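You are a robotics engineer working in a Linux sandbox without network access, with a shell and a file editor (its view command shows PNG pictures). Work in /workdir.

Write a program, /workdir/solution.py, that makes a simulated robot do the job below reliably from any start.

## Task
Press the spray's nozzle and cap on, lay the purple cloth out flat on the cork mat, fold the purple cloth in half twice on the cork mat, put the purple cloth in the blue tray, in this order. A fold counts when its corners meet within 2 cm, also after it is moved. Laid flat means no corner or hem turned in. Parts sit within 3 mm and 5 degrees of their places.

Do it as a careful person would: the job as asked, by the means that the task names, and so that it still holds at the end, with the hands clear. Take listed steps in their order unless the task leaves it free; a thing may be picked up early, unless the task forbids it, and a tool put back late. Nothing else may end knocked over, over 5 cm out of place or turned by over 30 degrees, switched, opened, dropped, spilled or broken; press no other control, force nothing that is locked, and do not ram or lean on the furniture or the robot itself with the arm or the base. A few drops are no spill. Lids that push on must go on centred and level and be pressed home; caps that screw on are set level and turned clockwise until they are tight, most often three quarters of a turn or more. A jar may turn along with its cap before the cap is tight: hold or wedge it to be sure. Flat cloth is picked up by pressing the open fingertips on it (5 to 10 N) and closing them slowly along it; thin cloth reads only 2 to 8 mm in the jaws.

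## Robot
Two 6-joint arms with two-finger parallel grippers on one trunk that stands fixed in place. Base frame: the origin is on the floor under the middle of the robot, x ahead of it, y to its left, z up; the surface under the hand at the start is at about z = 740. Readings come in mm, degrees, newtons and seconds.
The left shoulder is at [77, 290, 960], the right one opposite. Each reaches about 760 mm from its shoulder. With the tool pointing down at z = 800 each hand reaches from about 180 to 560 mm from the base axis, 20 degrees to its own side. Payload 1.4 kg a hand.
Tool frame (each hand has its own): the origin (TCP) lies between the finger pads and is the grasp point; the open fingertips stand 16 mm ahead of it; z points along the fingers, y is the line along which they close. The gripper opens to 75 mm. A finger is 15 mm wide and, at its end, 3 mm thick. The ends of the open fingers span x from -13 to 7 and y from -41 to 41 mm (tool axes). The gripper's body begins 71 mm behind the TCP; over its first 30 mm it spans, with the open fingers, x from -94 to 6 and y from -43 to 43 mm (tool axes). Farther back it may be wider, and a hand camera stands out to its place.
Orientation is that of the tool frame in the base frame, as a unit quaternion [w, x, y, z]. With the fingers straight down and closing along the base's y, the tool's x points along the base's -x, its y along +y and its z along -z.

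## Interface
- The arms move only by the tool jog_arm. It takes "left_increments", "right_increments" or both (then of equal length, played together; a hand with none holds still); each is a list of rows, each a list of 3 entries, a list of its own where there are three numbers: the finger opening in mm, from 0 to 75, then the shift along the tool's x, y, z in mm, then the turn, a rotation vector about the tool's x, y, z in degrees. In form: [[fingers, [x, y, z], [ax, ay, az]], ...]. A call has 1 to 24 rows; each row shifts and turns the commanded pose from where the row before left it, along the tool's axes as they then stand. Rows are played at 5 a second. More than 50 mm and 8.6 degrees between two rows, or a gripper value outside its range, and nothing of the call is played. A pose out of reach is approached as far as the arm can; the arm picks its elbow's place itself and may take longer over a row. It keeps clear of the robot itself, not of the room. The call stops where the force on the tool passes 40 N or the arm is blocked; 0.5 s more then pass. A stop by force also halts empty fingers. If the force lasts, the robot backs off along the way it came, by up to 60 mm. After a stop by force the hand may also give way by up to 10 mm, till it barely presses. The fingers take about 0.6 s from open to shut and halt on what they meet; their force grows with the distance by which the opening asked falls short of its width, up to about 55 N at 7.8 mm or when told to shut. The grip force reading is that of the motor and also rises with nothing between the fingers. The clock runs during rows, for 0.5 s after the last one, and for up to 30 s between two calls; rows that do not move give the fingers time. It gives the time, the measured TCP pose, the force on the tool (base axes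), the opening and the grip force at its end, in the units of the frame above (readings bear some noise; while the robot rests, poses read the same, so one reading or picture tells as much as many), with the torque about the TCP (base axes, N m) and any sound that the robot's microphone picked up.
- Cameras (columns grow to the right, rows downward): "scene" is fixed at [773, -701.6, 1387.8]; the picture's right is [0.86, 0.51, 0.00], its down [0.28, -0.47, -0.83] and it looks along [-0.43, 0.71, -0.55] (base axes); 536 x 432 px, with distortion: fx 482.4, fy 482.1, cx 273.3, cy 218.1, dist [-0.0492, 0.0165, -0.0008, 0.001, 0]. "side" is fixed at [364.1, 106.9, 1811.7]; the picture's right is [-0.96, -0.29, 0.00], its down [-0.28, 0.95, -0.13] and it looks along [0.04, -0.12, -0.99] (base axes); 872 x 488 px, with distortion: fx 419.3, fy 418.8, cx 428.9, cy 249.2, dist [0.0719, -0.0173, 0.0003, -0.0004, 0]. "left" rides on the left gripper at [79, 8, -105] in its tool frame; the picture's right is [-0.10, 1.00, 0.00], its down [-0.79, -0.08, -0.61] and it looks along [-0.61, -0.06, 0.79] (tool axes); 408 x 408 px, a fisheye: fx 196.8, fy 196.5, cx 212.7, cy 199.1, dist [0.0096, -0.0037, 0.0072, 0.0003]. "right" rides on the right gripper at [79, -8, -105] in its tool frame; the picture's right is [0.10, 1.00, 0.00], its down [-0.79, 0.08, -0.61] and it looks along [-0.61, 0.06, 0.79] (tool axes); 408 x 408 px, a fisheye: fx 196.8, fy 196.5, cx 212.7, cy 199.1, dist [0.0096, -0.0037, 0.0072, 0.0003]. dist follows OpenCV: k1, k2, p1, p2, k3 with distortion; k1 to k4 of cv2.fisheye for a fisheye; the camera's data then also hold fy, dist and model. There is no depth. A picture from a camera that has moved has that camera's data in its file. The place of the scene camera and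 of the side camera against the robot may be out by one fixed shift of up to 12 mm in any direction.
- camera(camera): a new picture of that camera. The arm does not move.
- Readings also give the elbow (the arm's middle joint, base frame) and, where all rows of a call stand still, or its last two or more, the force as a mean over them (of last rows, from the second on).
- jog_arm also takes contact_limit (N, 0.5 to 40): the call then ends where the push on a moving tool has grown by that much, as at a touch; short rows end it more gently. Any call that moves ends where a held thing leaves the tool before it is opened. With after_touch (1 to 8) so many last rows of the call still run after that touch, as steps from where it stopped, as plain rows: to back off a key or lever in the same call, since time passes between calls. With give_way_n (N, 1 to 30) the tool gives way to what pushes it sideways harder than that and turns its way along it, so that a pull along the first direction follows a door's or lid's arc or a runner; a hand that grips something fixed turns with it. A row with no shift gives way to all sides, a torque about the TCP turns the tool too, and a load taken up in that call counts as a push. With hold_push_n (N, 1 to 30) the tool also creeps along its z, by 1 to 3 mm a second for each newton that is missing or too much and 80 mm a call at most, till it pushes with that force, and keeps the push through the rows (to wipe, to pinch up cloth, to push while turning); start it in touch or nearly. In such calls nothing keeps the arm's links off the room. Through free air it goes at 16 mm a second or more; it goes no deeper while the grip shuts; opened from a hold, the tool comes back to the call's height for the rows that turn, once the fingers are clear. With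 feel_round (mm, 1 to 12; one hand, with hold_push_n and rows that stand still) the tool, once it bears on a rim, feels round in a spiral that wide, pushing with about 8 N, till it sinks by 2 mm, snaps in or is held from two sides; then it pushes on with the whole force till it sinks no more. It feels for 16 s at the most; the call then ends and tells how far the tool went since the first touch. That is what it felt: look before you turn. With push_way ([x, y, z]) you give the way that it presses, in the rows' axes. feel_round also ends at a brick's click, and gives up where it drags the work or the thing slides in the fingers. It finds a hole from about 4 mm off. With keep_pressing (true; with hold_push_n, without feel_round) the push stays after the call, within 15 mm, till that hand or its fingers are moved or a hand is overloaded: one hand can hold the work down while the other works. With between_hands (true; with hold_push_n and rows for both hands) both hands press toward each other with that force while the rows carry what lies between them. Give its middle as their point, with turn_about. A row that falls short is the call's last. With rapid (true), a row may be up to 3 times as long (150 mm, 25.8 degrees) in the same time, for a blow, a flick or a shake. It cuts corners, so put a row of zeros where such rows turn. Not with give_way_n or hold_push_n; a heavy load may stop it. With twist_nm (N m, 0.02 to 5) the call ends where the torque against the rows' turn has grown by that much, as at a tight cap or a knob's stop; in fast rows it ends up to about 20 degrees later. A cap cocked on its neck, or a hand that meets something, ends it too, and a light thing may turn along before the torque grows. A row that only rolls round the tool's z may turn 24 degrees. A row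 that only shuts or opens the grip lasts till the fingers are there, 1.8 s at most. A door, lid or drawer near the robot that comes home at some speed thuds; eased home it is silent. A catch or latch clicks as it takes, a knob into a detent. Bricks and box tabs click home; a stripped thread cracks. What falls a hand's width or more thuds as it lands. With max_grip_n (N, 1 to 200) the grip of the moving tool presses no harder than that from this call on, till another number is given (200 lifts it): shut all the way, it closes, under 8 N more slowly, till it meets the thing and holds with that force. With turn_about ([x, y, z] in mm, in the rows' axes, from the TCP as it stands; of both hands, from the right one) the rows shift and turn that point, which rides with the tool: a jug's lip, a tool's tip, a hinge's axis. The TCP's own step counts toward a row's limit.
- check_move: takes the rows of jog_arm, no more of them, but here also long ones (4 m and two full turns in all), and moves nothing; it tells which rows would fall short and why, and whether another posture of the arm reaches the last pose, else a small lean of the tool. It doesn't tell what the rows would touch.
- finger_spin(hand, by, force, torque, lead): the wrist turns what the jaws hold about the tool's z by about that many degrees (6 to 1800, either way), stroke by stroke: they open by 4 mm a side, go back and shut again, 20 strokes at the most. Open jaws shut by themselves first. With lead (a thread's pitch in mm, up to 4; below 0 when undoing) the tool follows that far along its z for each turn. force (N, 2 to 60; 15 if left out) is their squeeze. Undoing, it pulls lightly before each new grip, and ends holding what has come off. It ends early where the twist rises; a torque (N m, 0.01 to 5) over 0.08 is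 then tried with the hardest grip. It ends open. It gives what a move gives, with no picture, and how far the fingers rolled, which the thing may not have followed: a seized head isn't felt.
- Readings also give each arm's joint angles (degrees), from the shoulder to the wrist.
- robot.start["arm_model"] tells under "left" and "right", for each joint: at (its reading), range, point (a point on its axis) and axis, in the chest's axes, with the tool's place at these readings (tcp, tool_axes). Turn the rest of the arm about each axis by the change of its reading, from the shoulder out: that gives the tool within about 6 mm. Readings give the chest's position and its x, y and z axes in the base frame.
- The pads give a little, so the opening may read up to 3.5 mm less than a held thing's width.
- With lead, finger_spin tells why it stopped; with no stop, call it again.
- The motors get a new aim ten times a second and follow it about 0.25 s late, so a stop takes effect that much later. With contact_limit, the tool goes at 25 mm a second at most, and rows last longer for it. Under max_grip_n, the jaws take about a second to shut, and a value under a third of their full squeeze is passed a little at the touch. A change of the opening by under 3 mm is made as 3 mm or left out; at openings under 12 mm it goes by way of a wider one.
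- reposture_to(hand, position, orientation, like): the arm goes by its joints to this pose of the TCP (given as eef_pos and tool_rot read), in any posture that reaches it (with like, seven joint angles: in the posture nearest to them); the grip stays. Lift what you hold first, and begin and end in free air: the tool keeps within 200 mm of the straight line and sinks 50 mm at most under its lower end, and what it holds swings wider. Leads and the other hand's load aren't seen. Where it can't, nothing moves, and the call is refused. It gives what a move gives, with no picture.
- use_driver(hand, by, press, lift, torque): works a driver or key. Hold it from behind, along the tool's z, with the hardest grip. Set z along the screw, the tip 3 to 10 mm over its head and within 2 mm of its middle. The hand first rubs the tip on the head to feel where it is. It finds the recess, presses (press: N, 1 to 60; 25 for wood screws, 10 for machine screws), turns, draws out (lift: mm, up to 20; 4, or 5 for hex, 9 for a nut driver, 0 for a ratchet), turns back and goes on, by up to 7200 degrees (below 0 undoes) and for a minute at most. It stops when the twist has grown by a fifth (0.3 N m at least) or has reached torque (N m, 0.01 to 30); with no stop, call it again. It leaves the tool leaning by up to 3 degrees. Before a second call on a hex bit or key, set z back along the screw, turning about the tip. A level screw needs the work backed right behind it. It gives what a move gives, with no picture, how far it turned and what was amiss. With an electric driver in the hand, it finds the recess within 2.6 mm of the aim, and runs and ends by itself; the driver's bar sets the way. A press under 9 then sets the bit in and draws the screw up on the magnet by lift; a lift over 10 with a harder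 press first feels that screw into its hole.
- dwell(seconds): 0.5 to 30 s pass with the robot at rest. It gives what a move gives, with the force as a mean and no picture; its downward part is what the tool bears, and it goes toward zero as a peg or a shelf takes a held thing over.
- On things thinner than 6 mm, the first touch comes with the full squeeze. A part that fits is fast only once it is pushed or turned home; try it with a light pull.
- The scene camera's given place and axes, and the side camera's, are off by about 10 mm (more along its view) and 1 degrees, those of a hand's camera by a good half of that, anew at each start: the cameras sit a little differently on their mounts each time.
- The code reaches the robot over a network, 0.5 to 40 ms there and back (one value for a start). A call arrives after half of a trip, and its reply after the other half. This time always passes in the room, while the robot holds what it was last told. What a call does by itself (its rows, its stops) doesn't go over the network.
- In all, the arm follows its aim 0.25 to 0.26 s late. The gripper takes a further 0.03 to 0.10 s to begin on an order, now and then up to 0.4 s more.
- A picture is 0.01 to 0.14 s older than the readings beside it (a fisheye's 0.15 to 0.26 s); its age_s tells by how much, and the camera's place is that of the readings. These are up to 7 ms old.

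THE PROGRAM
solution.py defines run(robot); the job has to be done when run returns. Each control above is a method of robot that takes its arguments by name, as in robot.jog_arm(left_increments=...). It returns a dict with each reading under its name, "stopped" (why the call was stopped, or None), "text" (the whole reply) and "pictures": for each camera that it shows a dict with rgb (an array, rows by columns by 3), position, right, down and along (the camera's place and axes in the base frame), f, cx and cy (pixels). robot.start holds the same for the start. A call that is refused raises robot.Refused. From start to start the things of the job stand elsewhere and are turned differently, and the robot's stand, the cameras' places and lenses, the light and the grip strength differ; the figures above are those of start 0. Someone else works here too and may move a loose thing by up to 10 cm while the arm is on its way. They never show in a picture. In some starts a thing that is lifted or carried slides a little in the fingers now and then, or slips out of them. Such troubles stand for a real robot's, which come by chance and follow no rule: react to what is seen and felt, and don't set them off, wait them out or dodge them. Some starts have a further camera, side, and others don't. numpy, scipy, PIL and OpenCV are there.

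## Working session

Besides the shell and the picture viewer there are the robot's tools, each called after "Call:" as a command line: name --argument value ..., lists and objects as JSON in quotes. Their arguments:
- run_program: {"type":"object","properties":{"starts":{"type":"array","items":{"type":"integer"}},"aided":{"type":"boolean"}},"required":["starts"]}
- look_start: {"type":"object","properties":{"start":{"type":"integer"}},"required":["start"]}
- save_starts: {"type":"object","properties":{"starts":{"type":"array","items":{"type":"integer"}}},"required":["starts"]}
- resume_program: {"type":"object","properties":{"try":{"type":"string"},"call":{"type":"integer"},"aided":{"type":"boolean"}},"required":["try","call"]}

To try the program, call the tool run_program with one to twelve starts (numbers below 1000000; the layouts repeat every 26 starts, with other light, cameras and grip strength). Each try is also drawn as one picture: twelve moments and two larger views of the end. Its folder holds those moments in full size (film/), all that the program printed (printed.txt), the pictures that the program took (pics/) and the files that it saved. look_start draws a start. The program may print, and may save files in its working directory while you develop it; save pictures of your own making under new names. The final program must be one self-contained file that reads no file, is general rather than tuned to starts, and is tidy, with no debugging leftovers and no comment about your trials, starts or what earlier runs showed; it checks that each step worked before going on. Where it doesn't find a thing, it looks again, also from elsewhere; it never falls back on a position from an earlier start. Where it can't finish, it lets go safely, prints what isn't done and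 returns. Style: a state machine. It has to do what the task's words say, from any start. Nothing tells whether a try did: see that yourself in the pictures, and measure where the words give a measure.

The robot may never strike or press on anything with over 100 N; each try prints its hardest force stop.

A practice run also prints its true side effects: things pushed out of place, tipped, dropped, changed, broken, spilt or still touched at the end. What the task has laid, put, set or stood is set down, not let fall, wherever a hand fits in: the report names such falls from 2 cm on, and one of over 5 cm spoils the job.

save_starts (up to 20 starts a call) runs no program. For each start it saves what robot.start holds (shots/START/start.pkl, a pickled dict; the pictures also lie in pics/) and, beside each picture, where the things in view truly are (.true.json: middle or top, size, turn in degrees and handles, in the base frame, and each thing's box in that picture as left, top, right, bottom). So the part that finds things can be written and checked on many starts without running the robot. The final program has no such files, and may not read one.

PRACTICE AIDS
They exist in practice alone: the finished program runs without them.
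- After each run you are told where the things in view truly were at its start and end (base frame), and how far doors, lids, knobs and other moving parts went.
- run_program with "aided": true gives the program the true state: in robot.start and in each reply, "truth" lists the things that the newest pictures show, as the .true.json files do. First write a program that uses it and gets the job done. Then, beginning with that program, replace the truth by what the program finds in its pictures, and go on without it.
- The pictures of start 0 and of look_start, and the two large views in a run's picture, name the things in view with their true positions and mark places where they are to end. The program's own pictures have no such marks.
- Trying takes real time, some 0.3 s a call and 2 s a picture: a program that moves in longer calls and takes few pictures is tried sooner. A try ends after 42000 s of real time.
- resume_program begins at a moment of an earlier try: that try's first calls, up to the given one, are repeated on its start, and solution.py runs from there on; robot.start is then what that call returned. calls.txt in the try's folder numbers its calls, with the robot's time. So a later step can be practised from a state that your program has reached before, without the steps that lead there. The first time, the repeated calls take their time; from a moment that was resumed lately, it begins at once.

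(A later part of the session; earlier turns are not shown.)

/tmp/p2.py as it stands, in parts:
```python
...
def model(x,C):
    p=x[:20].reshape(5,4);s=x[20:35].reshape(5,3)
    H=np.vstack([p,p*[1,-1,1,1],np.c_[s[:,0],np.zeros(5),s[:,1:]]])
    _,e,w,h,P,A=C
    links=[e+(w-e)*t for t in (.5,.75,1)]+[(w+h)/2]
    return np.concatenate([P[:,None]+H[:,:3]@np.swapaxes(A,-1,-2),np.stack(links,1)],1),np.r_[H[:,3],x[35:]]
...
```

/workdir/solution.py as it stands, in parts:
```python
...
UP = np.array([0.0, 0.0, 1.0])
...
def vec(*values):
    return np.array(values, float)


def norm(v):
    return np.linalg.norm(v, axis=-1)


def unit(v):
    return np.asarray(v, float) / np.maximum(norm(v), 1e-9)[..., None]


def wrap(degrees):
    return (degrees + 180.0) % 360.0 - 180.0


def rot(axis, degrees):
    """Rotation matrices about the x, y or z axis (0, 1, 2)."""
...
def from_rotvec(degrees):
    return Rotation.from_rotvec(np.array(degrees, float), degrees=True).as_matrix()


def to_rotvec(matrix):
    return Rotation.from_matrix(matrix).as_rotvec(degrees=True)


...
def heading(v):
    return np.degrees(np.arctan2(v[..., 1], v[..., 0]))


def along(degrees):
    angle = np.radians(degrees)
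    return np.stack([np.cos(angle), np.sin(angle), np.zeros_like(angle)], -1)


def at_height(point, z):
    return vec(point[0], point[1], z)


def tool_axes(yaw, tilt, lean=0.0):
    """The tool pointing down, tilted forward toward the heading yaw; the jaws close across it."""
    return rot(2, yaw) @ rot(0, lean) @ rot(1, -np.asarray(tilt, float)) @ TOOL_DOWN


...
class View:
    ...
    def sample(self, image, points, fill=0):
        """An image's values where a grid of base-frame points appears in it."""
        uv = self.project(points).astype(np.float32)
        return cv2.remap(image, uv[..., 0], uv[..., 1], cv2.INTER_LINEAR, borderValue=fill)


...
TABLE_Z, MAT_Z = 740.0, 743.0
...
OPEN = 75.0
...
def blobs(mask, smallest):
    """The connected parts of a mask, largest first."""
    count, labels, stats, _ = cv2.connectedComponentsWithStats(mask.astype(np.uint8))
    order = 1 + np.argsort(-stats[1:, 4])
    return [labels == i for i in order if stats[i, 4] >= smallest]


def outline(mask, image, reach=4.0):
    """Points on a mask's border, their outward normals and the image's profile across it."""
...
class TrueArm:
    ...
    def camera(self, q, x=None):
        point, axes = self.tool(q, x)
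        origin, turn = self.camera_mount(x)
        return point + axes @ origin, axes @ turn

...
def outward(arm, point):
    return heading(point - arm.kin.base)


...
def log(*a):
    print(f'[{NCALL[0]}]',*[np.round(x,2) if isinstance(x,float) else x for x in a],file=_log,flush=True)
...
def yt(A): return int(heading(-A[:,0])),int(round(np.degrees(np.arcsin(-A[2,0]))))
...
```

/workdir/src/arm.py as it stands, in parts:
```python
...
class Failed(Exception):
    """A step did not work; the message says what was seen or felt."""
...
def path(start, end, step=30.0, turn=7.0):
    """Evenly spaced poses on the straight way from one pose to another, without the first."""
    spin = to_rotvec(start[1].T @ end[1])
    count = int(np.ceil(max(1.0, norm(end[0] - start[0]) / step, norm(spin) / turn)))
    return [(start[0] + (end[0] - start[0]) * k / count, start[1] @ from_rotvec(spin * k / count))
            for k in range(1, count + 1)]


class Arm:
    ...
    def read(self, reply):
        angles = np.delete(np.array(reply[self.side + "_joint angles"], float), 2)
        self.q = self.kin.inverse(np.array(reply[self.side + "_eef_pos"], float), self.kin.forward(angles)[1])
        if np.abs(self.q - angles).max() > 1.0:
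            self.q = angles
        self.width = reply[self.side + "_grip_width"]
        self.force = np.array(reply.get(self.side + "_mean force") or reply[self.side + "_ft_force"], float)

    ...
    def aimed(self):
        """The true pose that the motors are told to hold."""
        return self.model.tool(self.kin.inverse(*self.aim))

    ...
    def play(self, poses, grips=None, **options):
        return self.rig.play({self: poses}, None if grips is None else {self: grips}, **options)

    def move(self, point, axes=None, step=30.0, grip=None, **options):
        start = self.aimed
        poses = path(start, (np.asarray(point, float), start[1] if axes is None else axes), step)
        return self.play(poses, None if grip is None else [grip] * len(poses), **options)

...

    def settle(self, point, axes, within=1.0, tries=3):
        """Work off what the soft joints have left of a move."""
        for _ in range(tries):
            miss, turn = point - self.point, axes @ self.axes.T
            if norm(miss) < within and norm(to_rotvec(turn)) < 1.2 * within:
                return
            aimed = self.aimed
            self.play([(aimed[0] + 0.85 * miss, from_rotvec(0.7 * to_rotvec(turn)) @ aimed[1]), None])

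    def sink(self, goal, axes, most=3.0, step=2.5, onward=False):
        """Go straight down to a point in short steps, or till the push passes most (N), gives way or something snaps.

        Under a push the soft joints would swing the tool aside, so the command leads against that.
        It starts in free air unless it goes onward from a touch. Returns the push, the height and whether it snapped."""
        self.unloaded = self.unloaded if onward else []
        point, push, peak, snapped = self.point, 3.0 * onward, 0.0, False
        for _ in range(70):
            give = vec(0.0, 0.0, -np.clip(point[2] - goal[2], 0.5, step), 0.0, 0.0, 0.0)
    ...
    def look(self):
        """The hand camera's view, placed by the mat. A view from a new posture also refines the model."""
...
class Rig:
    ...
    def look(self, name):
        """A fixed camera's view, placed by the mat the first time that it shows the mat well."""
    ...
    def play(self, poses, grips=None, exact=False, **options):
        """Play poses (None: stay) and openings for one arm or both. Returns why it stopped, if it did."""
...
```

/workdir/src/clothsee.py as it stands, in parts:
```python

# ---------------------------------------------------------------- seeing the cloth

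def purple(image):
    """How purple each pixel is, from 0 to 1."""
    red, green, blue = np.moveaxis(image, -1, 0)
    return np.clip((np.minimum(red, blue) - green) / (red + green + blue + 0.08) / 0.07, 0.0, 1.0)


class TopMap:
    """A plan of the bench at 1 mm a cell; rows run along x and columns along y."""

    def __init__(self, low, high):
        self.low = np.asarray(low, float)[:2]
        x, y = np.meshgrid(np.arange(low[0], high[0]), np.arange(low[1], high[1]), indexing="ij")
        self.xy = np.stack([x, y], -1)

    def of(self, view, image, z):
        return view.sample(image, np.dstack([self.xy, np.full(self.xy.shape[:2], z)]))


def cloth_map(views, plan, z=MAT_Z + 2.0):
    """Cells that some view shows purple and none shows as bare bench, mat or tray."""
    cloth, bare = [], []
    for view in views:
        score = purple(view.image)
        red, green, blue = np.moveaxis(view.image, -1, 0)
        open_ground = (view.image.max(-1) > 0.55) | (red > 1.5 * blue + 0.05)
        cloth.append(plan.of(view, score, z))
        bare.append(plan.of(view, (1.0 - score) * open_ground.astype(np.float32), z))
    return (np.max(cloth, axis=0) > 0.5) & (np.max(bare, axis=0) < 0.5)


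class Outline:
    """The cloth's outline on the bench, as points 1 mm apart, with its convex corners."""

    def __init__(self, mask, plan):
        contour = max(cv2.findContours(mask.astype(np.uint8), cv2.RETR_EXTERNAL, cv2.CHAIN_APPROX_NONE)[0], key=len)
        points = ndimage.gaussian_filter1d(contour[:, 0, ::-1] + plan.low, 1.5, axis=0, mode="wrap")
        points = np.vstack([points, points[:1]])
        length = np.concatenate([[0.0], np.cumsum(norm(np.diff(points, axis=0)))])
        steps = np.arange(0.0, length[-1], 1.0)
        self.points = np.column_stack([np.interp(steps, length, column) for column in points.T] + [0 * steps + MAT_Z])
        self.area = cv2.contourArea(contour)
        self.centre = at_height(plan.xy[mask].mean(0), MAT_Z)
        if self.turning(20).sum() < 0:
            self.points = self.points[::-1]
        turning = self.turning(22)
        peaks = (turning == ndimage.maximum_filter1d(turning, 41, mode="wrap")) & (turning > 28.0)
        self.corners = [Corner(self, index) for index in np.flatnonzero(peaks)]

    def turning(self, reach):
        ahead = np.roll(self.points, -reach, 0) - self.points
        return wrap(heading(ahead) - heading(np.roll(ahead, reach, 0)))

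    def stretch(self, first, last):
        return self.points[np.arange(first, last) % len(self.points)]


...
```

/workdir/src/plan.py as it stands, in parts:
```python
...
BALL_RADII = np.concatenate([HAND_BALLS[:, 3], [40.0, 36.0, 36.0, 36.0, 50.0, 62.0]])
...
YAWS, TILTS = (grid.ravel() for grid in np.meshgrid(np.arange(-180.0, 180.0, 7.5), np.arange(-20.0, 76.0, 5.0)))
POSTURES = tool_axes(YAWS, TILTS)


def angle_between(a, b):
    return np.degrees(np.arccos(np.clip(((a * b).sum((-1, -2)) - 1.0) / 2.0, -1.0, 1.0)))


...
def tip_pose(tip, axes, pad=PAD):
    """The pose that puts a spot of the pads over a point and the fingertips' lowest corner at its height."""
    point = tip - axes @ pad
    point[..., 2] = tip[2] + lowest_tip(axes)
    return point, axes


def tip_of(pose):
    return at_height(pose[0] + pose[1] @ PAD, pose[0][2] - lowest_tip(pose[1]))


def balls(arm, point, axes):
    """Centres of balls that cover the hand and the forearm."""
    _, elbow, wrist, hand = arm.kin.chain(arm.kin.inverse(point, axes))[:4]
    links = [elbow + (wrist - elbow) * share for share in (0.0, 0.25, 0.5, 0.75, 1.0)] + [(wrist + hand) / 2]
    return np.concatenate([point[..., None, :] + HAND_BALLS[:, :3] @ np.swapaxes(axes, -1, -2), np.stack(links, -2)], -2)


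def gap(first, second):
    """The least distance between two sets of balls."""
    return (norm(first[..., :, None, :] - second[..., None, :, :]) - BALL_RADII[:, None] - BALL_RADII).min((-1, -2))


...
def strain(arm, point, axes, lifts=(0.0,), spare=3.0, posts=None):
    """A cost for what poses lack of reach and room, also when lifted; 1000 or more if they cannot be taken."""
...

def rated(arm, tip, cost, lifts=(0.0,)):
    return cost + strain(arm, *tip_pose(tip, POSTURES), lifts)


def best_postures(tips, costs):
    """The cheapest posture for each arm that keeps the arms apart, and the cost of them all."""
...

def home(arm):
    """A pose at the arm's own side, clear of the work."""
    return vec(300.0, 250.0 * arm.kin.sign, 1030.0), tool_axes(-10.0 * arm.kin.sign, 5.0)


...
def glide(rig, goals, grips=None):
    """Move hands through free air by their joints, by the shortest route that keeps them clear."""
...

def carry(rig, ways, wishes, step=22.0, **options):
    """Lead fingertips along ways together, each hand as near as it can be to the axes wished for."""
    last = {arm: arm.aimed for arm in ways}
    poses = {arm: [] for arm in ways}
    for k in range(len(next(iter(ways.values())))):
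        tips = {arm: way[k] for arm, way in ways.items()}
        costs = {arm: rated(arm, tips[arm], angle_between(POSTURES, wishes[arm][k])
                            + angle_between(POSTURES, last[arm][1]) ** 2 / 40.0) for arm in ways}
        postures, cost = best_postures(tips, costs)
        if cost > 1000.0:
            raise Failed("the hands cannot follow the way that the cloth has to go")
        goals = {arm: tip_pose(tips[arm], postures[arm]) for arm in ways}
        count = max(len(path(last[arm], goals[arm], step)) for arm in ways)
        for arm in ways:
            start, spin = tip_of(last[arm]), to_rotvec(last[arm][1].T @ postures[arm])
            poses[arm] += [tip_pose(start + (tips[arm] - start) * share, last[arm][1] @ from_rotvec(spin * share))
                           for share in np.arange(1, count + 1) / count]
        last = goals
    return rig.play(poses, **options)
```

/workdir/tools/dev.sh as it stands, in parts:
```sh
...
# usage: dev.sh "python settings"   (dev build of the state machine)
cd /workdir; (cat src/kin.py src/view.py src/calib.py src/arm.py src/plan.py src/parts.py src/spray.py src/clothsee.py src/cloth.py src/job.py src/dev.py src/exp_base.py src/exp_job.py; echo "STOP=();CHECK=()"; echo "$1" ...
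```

View /workdir/view/t.png

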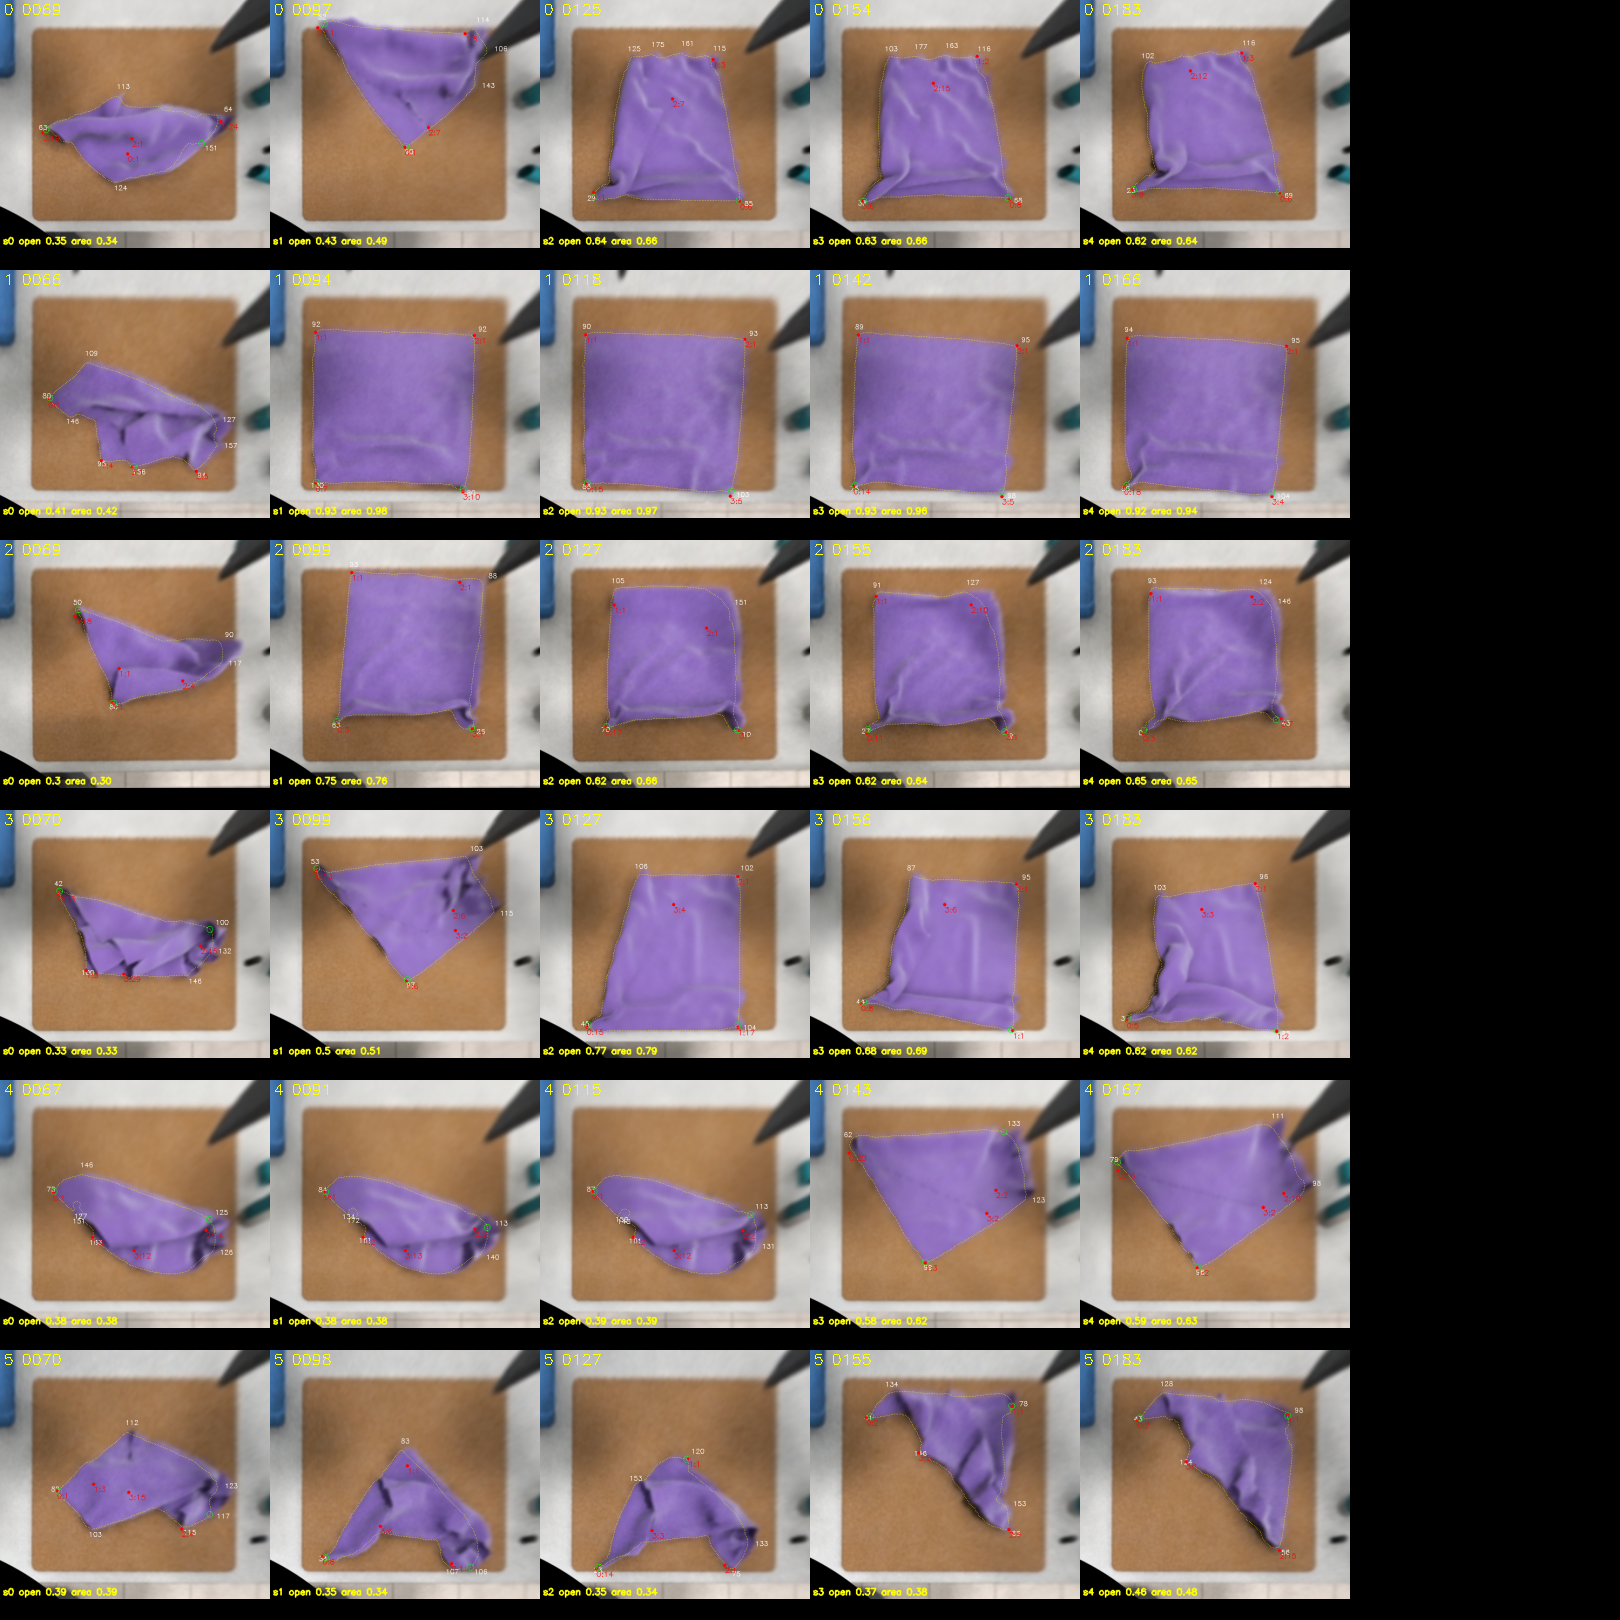

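```bash
cd /workdir
python3 - <<'E'
p='src/plan.py'; s=open(p).read()
a=s.index("def rated("); b=s.index("def home(")
s=s[:a]+'''def best_postures(tips, options, costs, lifts=(0.0,)):
    """The cheapest of each arm's options for its fingertips' spot that keep the arms apart, and the cost of them all."""
    arms = list(tips)
    costs = [costs[arm] + strain(arm, *tip_pose(tips[arm], options[arm]), lifts) for arm in arms]
    order = [np.argsort(cost)[:150] for cost in costs]
    if len(arms) == 1:
        return {arms[0]: options[arms[0]][order[0][0]]}, costs[0].min()
    first, second = (balls(arm, *tip_pose(tips[arm], options[arm][best])) for arm, best in zip(arms, order))
    apart = gap(first[:, None], second[None])
    total = costs[0][order[0]][:, None] + costs[1][order[1]] + 1000.0 * (apart < 12.0) + 2.0 * np.maximum(40.0 - apart, 0.0)
    picks = np.unravel_index(total.argmin(), total.shape)
    return {arm: options[arm][best[pick]] for arm, best, pick in zip(arms, order, picks)}, total.min()


'''+s[b:]
s=s.replace('''POSTURES = tool_axes(YAWS, TILTS)
''','''POSTURES = tool_axes(YAWS, TILTS)
EASINGS = np.array([from_rotvec([x, y, 0.0]) @ rot(2, z) for x in range(-70, 71, 10) for y in range(-70, 71, 10)
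                    for z in (-90, -65, -45, -30, -15, 0, 15, 30, 45, 65, 90) if np.hypot(x, y) < 75.0])
''')
s=s.replace('''    return (norm(first[..., :, None, :] - second[..., None, :, :]) - BALL_RADII[:, None] - BALL_RADII).min((-1, -2))''',
'''    squares = (first ** 2).sum(-1)[..., None] + (second ** 2).sum(-1)[..., None, :] - 2.0 * first @ np.swapaxes(second, -1, -2)
    return (np.sqrt(np.abs(squares)) - BALL_RADII[:, None] - BALL_RADII).min((-1, -2))''')
a=s.index("def carry(")
s=s[:a]+'''def plan_carry(starts, ways, wishes, step=22.0):
    """Poses that lead fingertips along ways together, each hand as near as it can be to the axes wished for, and their cost."""
    last, poses, worst = starts, {arm: [] for arm in ways}, 0.0
    for k in range(len(next(iter(ways.values())))):
        tips = {arm: way[k] for arm, way in ways.items()}
        options = {arm: EASINGS @ wishes[arm][k] for arm in ways}
        costs = {arm: angle_between(EASINGS, np.eye(3)) + angle_between(options[arm], last[arm][1]) ** 2 / 60.0 for arm in ways}
        postures, cost = best_postures(tips, options, costs)
        goals, worst = {arm: tip_pose(tips[arm], postures[arm]) for arm in ways}, max(worst, cost)
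        count = max(len(path(last[arm], goals[arm], step)) for arm in ways)
        for arm in ways:
            start, spin = tip_of(last[arm]), to_rotvec(last[arm][1].T @ postures[arm])
            poses[arm] += [tip_pose(start + (tips[arm] - start) * share, last[arm][1] @ from_rotvec(spin * share))
                           for share in np.arange(1, count + 1) / count]
        last = goals
    return poses, worst
'''
open(p,'w').write(s)

p='src/clothsee.py'; s=open(p).read()
s=s.replace('''# ---------------------------------------------------------------- seeing the cloth

''','''# ---------------------------------------------------------------- seeing the cloth

SIDE = 297.0


''')
s=s.replace('''        self.area = cv2.contourArea(contour)
''','''        self.area = cv2.contourArea(contour) / SIDE ** 2
''')
s+='''

class Quad:
    """Four straight lines fitted to an outline. The corners run anticlockwise."""

    def __init__(self, outline):
        points = outline.points
        box = np.pad(cv2.boxPoints(cv2.minAreaRect(points[:, :2].astype(np.float32))), [(0, 0), (0, 1)], constant_values=MAT_Z)
        corners = box[np.argsort(heading(box - box.mean(0)))].astype(float)
        for _ in range(4):
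            ways = np.roll(corners, -1, 0) - corners
            share = ((points[:, None] - corners) * ways).sum(-1) / norm(ways) ** 2
            off = np.cross(points[:, None] - corners, unit(ways))[..., 2]
            lines = []
            for k in range(4):
                near = (np.abs(off).argmin(1) == k) & (np.abs(share[:, k] - 0.5) < 0.42)
                slope, shift = np.polyfit(share[near, k], off[near, k], 1) if near.sum() > 20 else (0.0, 0.0)
                out = np.cross(unit(ways[k]), UP)
                lines.append((corners[k] + shift * out, ways[k] + slope * out))
            corners = np.array([p + u * np.cross(q - p, v)[2] / np.cross(u, v)[2] for (p, u), (q, v) in zip(lines[-1:] + lines, lines)])
        self.corners, self.centre = corners, corners.mean(0)
        self.ways = np.roll(corners, -1, 0) - corners
        self.sides = norm(self.ways)
        self.gaps = norm(points[:, None] - corners).min(0)
        self.wobble = np.abs(off).min(1).max()


def reach_of(view, point, way, aside, span):
    """How far the cloth reaches from a point along a way, on lines moved aside by a vector, within a span of distances."""
    steps = np.arange(*span, 0.5)
    points = point + steps[:, None] * way + np.linspace(0.0, 1.0, 7)[:, None, None] * aside
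    shown = view.sample(purple(view.image), points) > 0.5
    return float(np.median(steps[len(steps) - 1 - shown[:, ::-1].argmax(1)]))
'''
open(p,'w').write(s)
E
cat > src/cloth.py <<'E'


# ---------------------------------------------------------------- handling the cloth

EMPTY = 0.8


def survey(rig):
    """The cloth's outline, seen from above by both hands' cameras, which follow it if it lies off the mat's middle."""
    centre, aside = rig.mat.centre, 0.0
    plan = TopMap(centre - [260.0, 400.0, 0.0], centre + [340.0, 520.0, 0.0])
    for further in (150.0, -70.0, None):
        poses = {arm: (vec(min(centre[0] - 90.0, 410.0), centre[1] + arm.kin.sign * 150.0 + aside, 1010.0),
                       tool_axes(aside / 6.0 - arm.kin.sign * 25.0, 22.0)) for arm in rig.arms}
        glide(rig, poses, {arm: [OPEN] for arm in rig.arms})
        views = [arm.look() for arm in rig.arms]
        round_brush = cv2.getStructuringElement(cv2.MORPH_ELLIPSE, (9, 9))
        patches = blobs(cv2.morphologyEx(cloth_map(views, plan).astype(np.uint8), cv2.MORPH_CLOSE, round_brush), 4000)
        if patches:
            found = Outline(patches[0], plan)
            further = np.clip(found.centre[1] - centre[1], -70.0, 150.0)
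            if abs(further - aside) < 120.0:
                found.views, found.plan, found.mask = views, plan, patches[0]
                return found
        if further is None:
            break
        aside = further
    raise Failed("the cloth is not to be seen")


def pinch_postures(spots, weight):
    """Postures for pinching at spots, with the jaws as near as may be to a direction for each, and their cost."""
    costs = {arm: weight * np.abs(wrap(2.0 * (YAWS + 90.0 - heading(jaws)))) / 2.0 + 0.7 * np.abs(TILTS - 10.0)
             + 0.15 * np.abs(wrap(YAWS - outward(arm, tip))) for arm, (tip, jaws) in spots.items()}
    return best_postures({arm: spot[0] for arm, spot in spots.items()}, dict.fromkeys(spots, POSTURES), costs, (0.0, 70.0))


def hover(rig, seen, tips, postures):
    """Bring the hands over spots of the cloth and check that it still lies as it was seen. Returns the hands' views."""
    goals = {arm: tip_pose(tips[arm] + UP * 115.0, postures[arm]) if arm in tips else home(arm) for arm in rig.arms}
    glide(rig, goals)
    rig.play({arm: path(arm.aimed, tip_pose(tips[arm] + UP * 70.0, postures[arm])) for arm in tips})
    views = {}
    for arm, tip in tips.items():
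        view = views[arm] = arm.look()
        view.origin, view.axes = arm.model.camera(arm.q)
        near = (norm(seen.plan.xy - tip[:2]) < 70.0) & (ndimage.distance_transform_edt(seen.mask) > 8.0)
        missing = np.mean(seen.plan.of(view, bare(view.image), MAT_Z + 2.0)[near] > 0.5)
        log('   hover', arm.side, yt(postures[arm]), round(float(missing), 2))
        if missing > 0.15:
            raise Failed("the cloth is not where it was seen")
    return views


def stroke(rig, shifts, openings, push):
    """Press the fingertips down, then move the fingers from one opening to another while the hands shift."""
    wait, rows = 9, 7
    poses = {arm: [None] * wait + [(arm.aimed[0] + shift * k / rows, arm.aimed[1]) for k in range(1, rows + 1)] + [None]
             for arm, shift in shifts.items()}
    grips = [openings[0]] * wait + list(np.linspace(*openings, rows + 1)[1:])
    down = unit(np.mean([arm.axes.T @ -UP for arm in shifts], axis=0))
    rig.play(poses, dict.fromkeys(shifts, grips), hold_push_n=push, push_way=down.tolist())


def pinch(rig, tips, postures, opening, push=6.0, shifts=None):
    """Pinch the cloth up at spots, with all hands at once."""
    goals = {arm: tip_pose(tips[arm] - 7.0 * at_height(postures[arm][:, 2], 0.0) + UP * 12.0, postures[arm]) for arm in tips}
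    rig.play({arm: path(arm.aimed, goals[arm], 15.0) + [None] for arm in tips}, dict.fromkeys(tips, [opening]))
    settle(rig, goals)
    stroke(rig, shifts or dict.fromkeys(tips, np.zeros(3)), (opening, 0.0), push)
    log('   pinch', [(arm.side[0], (tip_of(arm.pose) - tips[arm]).round(1).tolist(), arm.width, arm.force[2]) for arm in tips])


def settle(rig, goals):
    """Work off what the soft joints have left of a move."""
    fixes = {arm: (arm.aimed[0] + 0.85 * (point - arm.point), from_rotvec(0.7 * to_rotvec(axes @ arm.axes.T)) @ arm.aimed[1])
             for arm, (point, axes) in goals.items()}
    rig.play({arm: [fix, None] for arm, fix in fixes.items()})


def rise(rig, arms, by=UP * 70.0):
    rig.play({arm: path(arm.pose, (arm.point + by, arm.axes), 12.0) for arm in arms})


def release(rig, arms, opening=40.0):
    rig.play(dict.fromkeys(arms, [None] * 4), dict.fromkeys(arms, np.linspace(0.0, opening, 5)[1:]))
    rise(rig, arms)


def holding(rig):
    return [arm for arm in rig.arms if arm.grip == 0.0 and arm.width > EMPTY]


def waypoints(stages, step=60.0):
    """Points at most a step apart on the straight ways between stages, without the first."""
    points = []
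    for a, b in zip(stages, stages[1:]):
        count = int(np.ceil(max(np.abs(b - a).max(), 1.0) / step))
        points += [a + (b - a) * k / count for k in range(1, count + 1)]
    return points


def carry(rig, ways, wishes, step=22.0):
    """Lead the cloth along ways, and check that it stays in the hands."""
    poses, cost = plan_carry({arm: arm.aimed for arm in ways}, ways, wishes, step)
    if cost > 1000.0:
        raise Failed("the hands cannot follow the way that the cloth has to go")
    stopped = rig.play(poses)
    if stopped or set(holding(rig)) != set(ways):
        raise Failed(f"the cloth was not carried all the way ({stopped or 'it left the fingers'})")


def work_place(rig):
    """Where the flat cloth's middle is to lie: all on the mat, and as handy as may be."""
    return rig.mat.centre + np.clip(vec(450.0, 0.0, MAT_Z) - rig.mat.centre, -12.0, 12.0)


def drape(rig, arm):
    """Let the cloth hang from one hand and draw it across the mat, so that its lowest corner trails."""
    tip, side = tip_of(arm.aimed), arm.kin.sign
    middle = vec(min(rig.mat.centre[0], 470.0), *rig.mat.centre[1:])
    way = waypoints([tip, at_height(tip, max(tip[2], MAT_Z + 120.0)), middle + vec(0.0, side * 290.0, 340.0),
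                     middle + vec(0.0, side * -50.0, 40.0), middle + vec(0.0, side * -130.0, 16.0)])
    carry(rig, {arm: way}, {arm: [tool_axes(side * -45.0, 15.0)] * len(way)}, 26.0)
    release(rig, [arm])


def fetch(rig, seen, corners):
    """Take the first of some corners that a hand reaches well, and drape the cloth from it."""
    options = []
    for rank, corner in enumerate(corners):
        tip = corner.point + unit(corner.inward + unit(seen.centre - corner.point)) * 24.0
        for arm in rig.arms:
            postures, cost = pinch_postures({arm: (tip, np.cross(UP, corner.inward))}, 0.3)
            options.append((cost + 40.0 * rank + 60.0 * (arm is rig.right), arm, tip, postures))
    cost, arm, tip, postures = min(options, key=lambda option: option[0])
    if cost > 1000.0:
        raise Failed("the cloth is out of reach")
    hover(rig, seen, {arm: tip}, postures)
    pinch(rig, {arm: tip}, postures, 52.0)
    if not holding(rig):
        raise Failed("the fingers did not get the cloth")
    drape(rig, arm)


class Span:
    """Both hands holding the cloth. A stage is the middle between them, their line's turn from the y axis and their distance."""

    def __init__(self, rig):
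        self.rig = rig
        self.first = self.stage()
        self.axes = {arm: rot(2, -self.first[3]) @ arm.axes for arm in rig.arms}

    def stage(self):
        left, right = (tip_of(arm.aimed) for arm in self.rig.arms)
        return np.r_[(left + right) / 2.0, wrap(heading(left - right) - 90.0), norm((left - right)[:2])]

    def go(self, stages, step=22.0, lean=0.0):
        """Go through stages, leaning the hands about their line by the end."""
        scale = vec(1.0, 1.0, 1.0, 3.0, 1.0)
        way = [stage / scale for stage in waypoints([stage * scale for stage in [self.stage()] + stages])]
        leans = np.linspace(0.0, lean, len(way) + 1)[1:]
        ways = {arm: [w[:3] + arm.kin.sign * w[4] / 2.0 * along(90.0 + w[3]) for w in way] for arm in self.axes}
        wishes = {arm: [rot(2, w[3]) @ rot(1, -more) @ axes for w, more in zip(way, leans)] for arm, axes in self.axes.items()}
        carry(self.rig, ways, wishes, step)

    def tension(self):
        left, right = self.rig.arms
        return float((right.force - left.force) @ unit(left.point - right.point)) / 2.0

    def stretch(self, most):
        """Draw the hands apart till the cloth is taut. Returns their distance."""
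        stage, slack = self.stage(), None
        for _ in range(20):
            if stage[4] > most:
                break
            step = 4.0 if slack is not None and self.tension() > slack + 1.0 else 8.0
            out = along(90.0 + stage[3]) * step / 2.0
            self.rig.play({arm: [(arm.aimed[0] + arm.kin.sign * out, arm.aimed[1]), None, None] for arm in self.axes}, exact=True)
            stage = self.stage()
            log('      stretch', stage[4], norm(tip_of(self.rig.left.pose) - tip_of(self.rig.right.pose)), self.tension())
            slack = min(self.tension(), 1.5) if slack is None else slack
            if self.tension() > slack + 2.5:
                break
        return stage[4] - 3.0


def hem_cost(seen, first, second):
    """How little the outline from one corner to another looks like a whole hem with clean corners."""
    chord = second.point - first.point
    stretch = seen.stretch(first.index, first.index + (second.index - first.index) % len(seen.points))
    bend = np.abs(np.cross(stretch - first.point, unit(chord))[:, 2]).max()
    length = 0.5 * max(SIDE - 6.0 - norm(chord), 0.0) + 1.5 * max(norm(chord) - SIDE - 6.0, 0.0)
    return length + 0.6 * bend + sum(0.3 * max(90.0 - c.angle, 0.0) + 0.6 * max(c.angle - 92.0, 0.0) for c in (first, second))


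def choose_grips(rig, seen, last):
    """The two corners to spread the cloth from, other than those held last: spots and postures for the hands."""
    pairs = [(hem_cost(seen, a, b) + 60.0 * all(any(norm((c.point - p)[:2]) < 65.0 for p in last) for c in (a, b)), a, b)
             for a in seen.corners for b in seen.corners if norm(a.point - b.point) > 150.0]
    options = []
    for unlike, *pair in sorted(pairs, key=lambda pair: pair[0])[:5]:
        for corners in (pair, pair[::-1]):
            turn = abs(wrap(heading(corners[0].point - corners[1].point) - 90.0))
            if turn < 115.0:
                spots = {arm: (c.point + c.inward * 26.0, np.cross(UP, c.inward)) for arm, c in zip(rig.arms, corners)}
                postures, cost = pinch_postures(spots, 0.3)
                options.append((unlike + 0.05 * (cost + turn) + 1000.0 * (cost > 1000.0), unlike,
                                {arm: spot[0] for arm, spot in spots.items()}, postures))
    cost, *best = min(options, key=lambda option: option[0], default=[1000.0])
    return best if cost < 1000.0 else None


def spread(rig, seen, tips, postures, opening=44.0):
    """Hang the cloth taut between both hands and lay it on the mat, the held edge leading. Returns where that edge ends."""
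    def gathered(arm, axes, line):
        return 0.5 * opening * abs(axes[:, 1] @ line) * line

    hover(rig, seen, tips, postures)
    line = unit(tips[rig.left] - tips[rig.right])
    pinch(rig, tips, postures, opening, 6.0, {arm: -arm.kin.sign * gathered(arm, postures[arm], line) for arm in tips})
    if len(holding(rig)) < 2:
        release(rig, rig.arms, opening)
        raise Failed("the fingers did not get the cloth")
    span, place = Span(rig), work_place(rig)
    first = span.first
    way = -np.sign((seen.centre - first[:3]) @ along(first[3]))
    end = place[0] + way * 112.0
    start = np.clip(end - way * 390.0, 240.0, 710.0)

    def stage(x, z):
        return vec(x, place[1], MAT_Z + z, 0.0, width)

    width = first[4]
    span.go([first + vec(0.0, 0.0, 110.0, 0.0, 0.0), stage(np.clip(first[0], 380.0, 500.0), 320.0)], 30.0)
    width = span.stretch(330.0)
    span.go([stage(start, 315.0)], 30.0)
    spy('hang')
    level = max(abs(end - start) - 275.0, 71.0)
    span.go([stage(start + way * 70.0, 240.0), stage(start + way * level, 240.0), stage(end - way * 35.0, 30.0), stage(end, 14.0)])
    level_postures, cost = best_postures({arm: tip_of(arm.aimed) for arm in tips}, dict.fromkeys(tips, POSTURES),
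                                         {arm: angle_between(POSTURES, span.axes[arm]) + angle_between(POSTURES, arm.axes) for arm in tips})
    log('   laid', way, first[3], first[4], width, [(yt(span.axes[a]), yt(level_postures[a])) for a in tips])
    rig.play({arm: path(arm.aimed, tip_pose(tip_of(arm.aimed), level_postures[arm])) for arm in tips})
    spy('laid')
    shifts = {arm: arm.kin.sign * gathered(arm, arm.axes, along(90.0)) + way * gathered(arm, arm.axes, along(0.0)) for arm in tips}
    stroke(rig, shifts, (0.0, opening), 4.0)
    ends = [tip_of(arm.pose) for arm in tips]
    rise(rig, rig.arms)
    return ends
E
python3 - <<'E'
p='/workdir/src/clothsee.py'; s=open(p).read()
a=s.index("def cloth_map("); b=s.index("class Outline")
s=s[:a]+'''def cloth_map(views, plan, z=MAT_Z + 2.0):
    """Cells that some view shows purple and none shows as bare bench, mat or tray."""
    cloth, ground = (np.max([plan.of(view, kind(view.image), z) for view in views], axis=0) for kind in (purple, bare))
    return (cloth > 0.5) & (ground < 0.5)


'''+s[b:]
s=s.replace('''class TopMap:''','''def bare(image):
    """How surely each pixel shows the bench, the mat or the tray, from 0 to 1."""
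    return (1.0 - purple(image)) * ((image.max(-1) > 0.55) | (image[..., 0] > 1.5 * image[..., 2] + 0.05))


class TopMap:''')
open(p,'w').write(s)
p='/workdir/src/arm.py'; s=open(p).read()
a=s.index("    def settle("); b=s.index("    def sink(")
s=s[:a]+s[b:]
open(p,'w').write(s)
E
grep -n "settle\|rated" src/{spray,job,parts,plan,arm}.py; sed -n '/^def choose/,/^def exp/p' runs/013_start1/solution.py | head -3; grep -E "pinch|cloth" runs/013_start1/dev.txt | sed -n 1,14p
```

```text
def choose(o):
    C=tc(); lab=[]
    for k in o.corners:
[49]    cloth 0.3 top 801.0 [[538, 290, 752], [499, 228, 741], [392, 259, 741], [400, 383, 741]]
[55] pinch left (59, 10) off [ 0.8  0.4 -0.2] [ 4.2 -1.6 -0.5] w 3.0
[66]    cloth 0.41 top 773.0 [[526, 95, 744], [414, -2, 747], [394, -178, 748], [401, -58, 744]]
[77] pinch left (-90, 35) off [-0.1  1.7  2.9] [ 3.5 -1.1  0.7] w 1.9
[81] pinch right (-7, 10) off [0.4 1.1 3.3] [1.5 1.3 1.5] w 1.6
[83]    cloth 0.14 top 1071.0 [[701, 95, 1049], [769, 118, 822], [683, -132, 765], [696, -172, 1044]]
[94]    cloth 0.93 top 760.0 [[370, 100, 750], [652, 100, 744], [646, -194, 744], [356, -173, 753]]
[105] pinch left (-45, 10) off [ 0.3 -0.7  2.7] [ 0.  -2.2  1.6] w 2.2
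[109] pinch right (29, 10) off [1.5 0.5 1.6] [2.6 0.6 0.9] w 0.0
[118]    cloth 0.93 top 758.0 [[369, 99, 758], [647, 100, 744], [639, -195, 744], [348, -168, 748]]
[129] pinch left (-37, 10) off [-0.3 -0.   2.7] [ 0.2 -1.1  2. ] w 2.4
[133] pinch right (37, 10) off [0.3 0.5 2. ] [1.  1.2 1.3] w 0.0
[142]    cloth 0.93 top 758.0 [[366, 104, 757], [646, 95, 744], [627, -199, 744], [347, -171, 748]]
[153] pinch left (-37, 10) off [0.6 0.4 2.1] [ 0.1 -2.4  1.5] w 3.0
```

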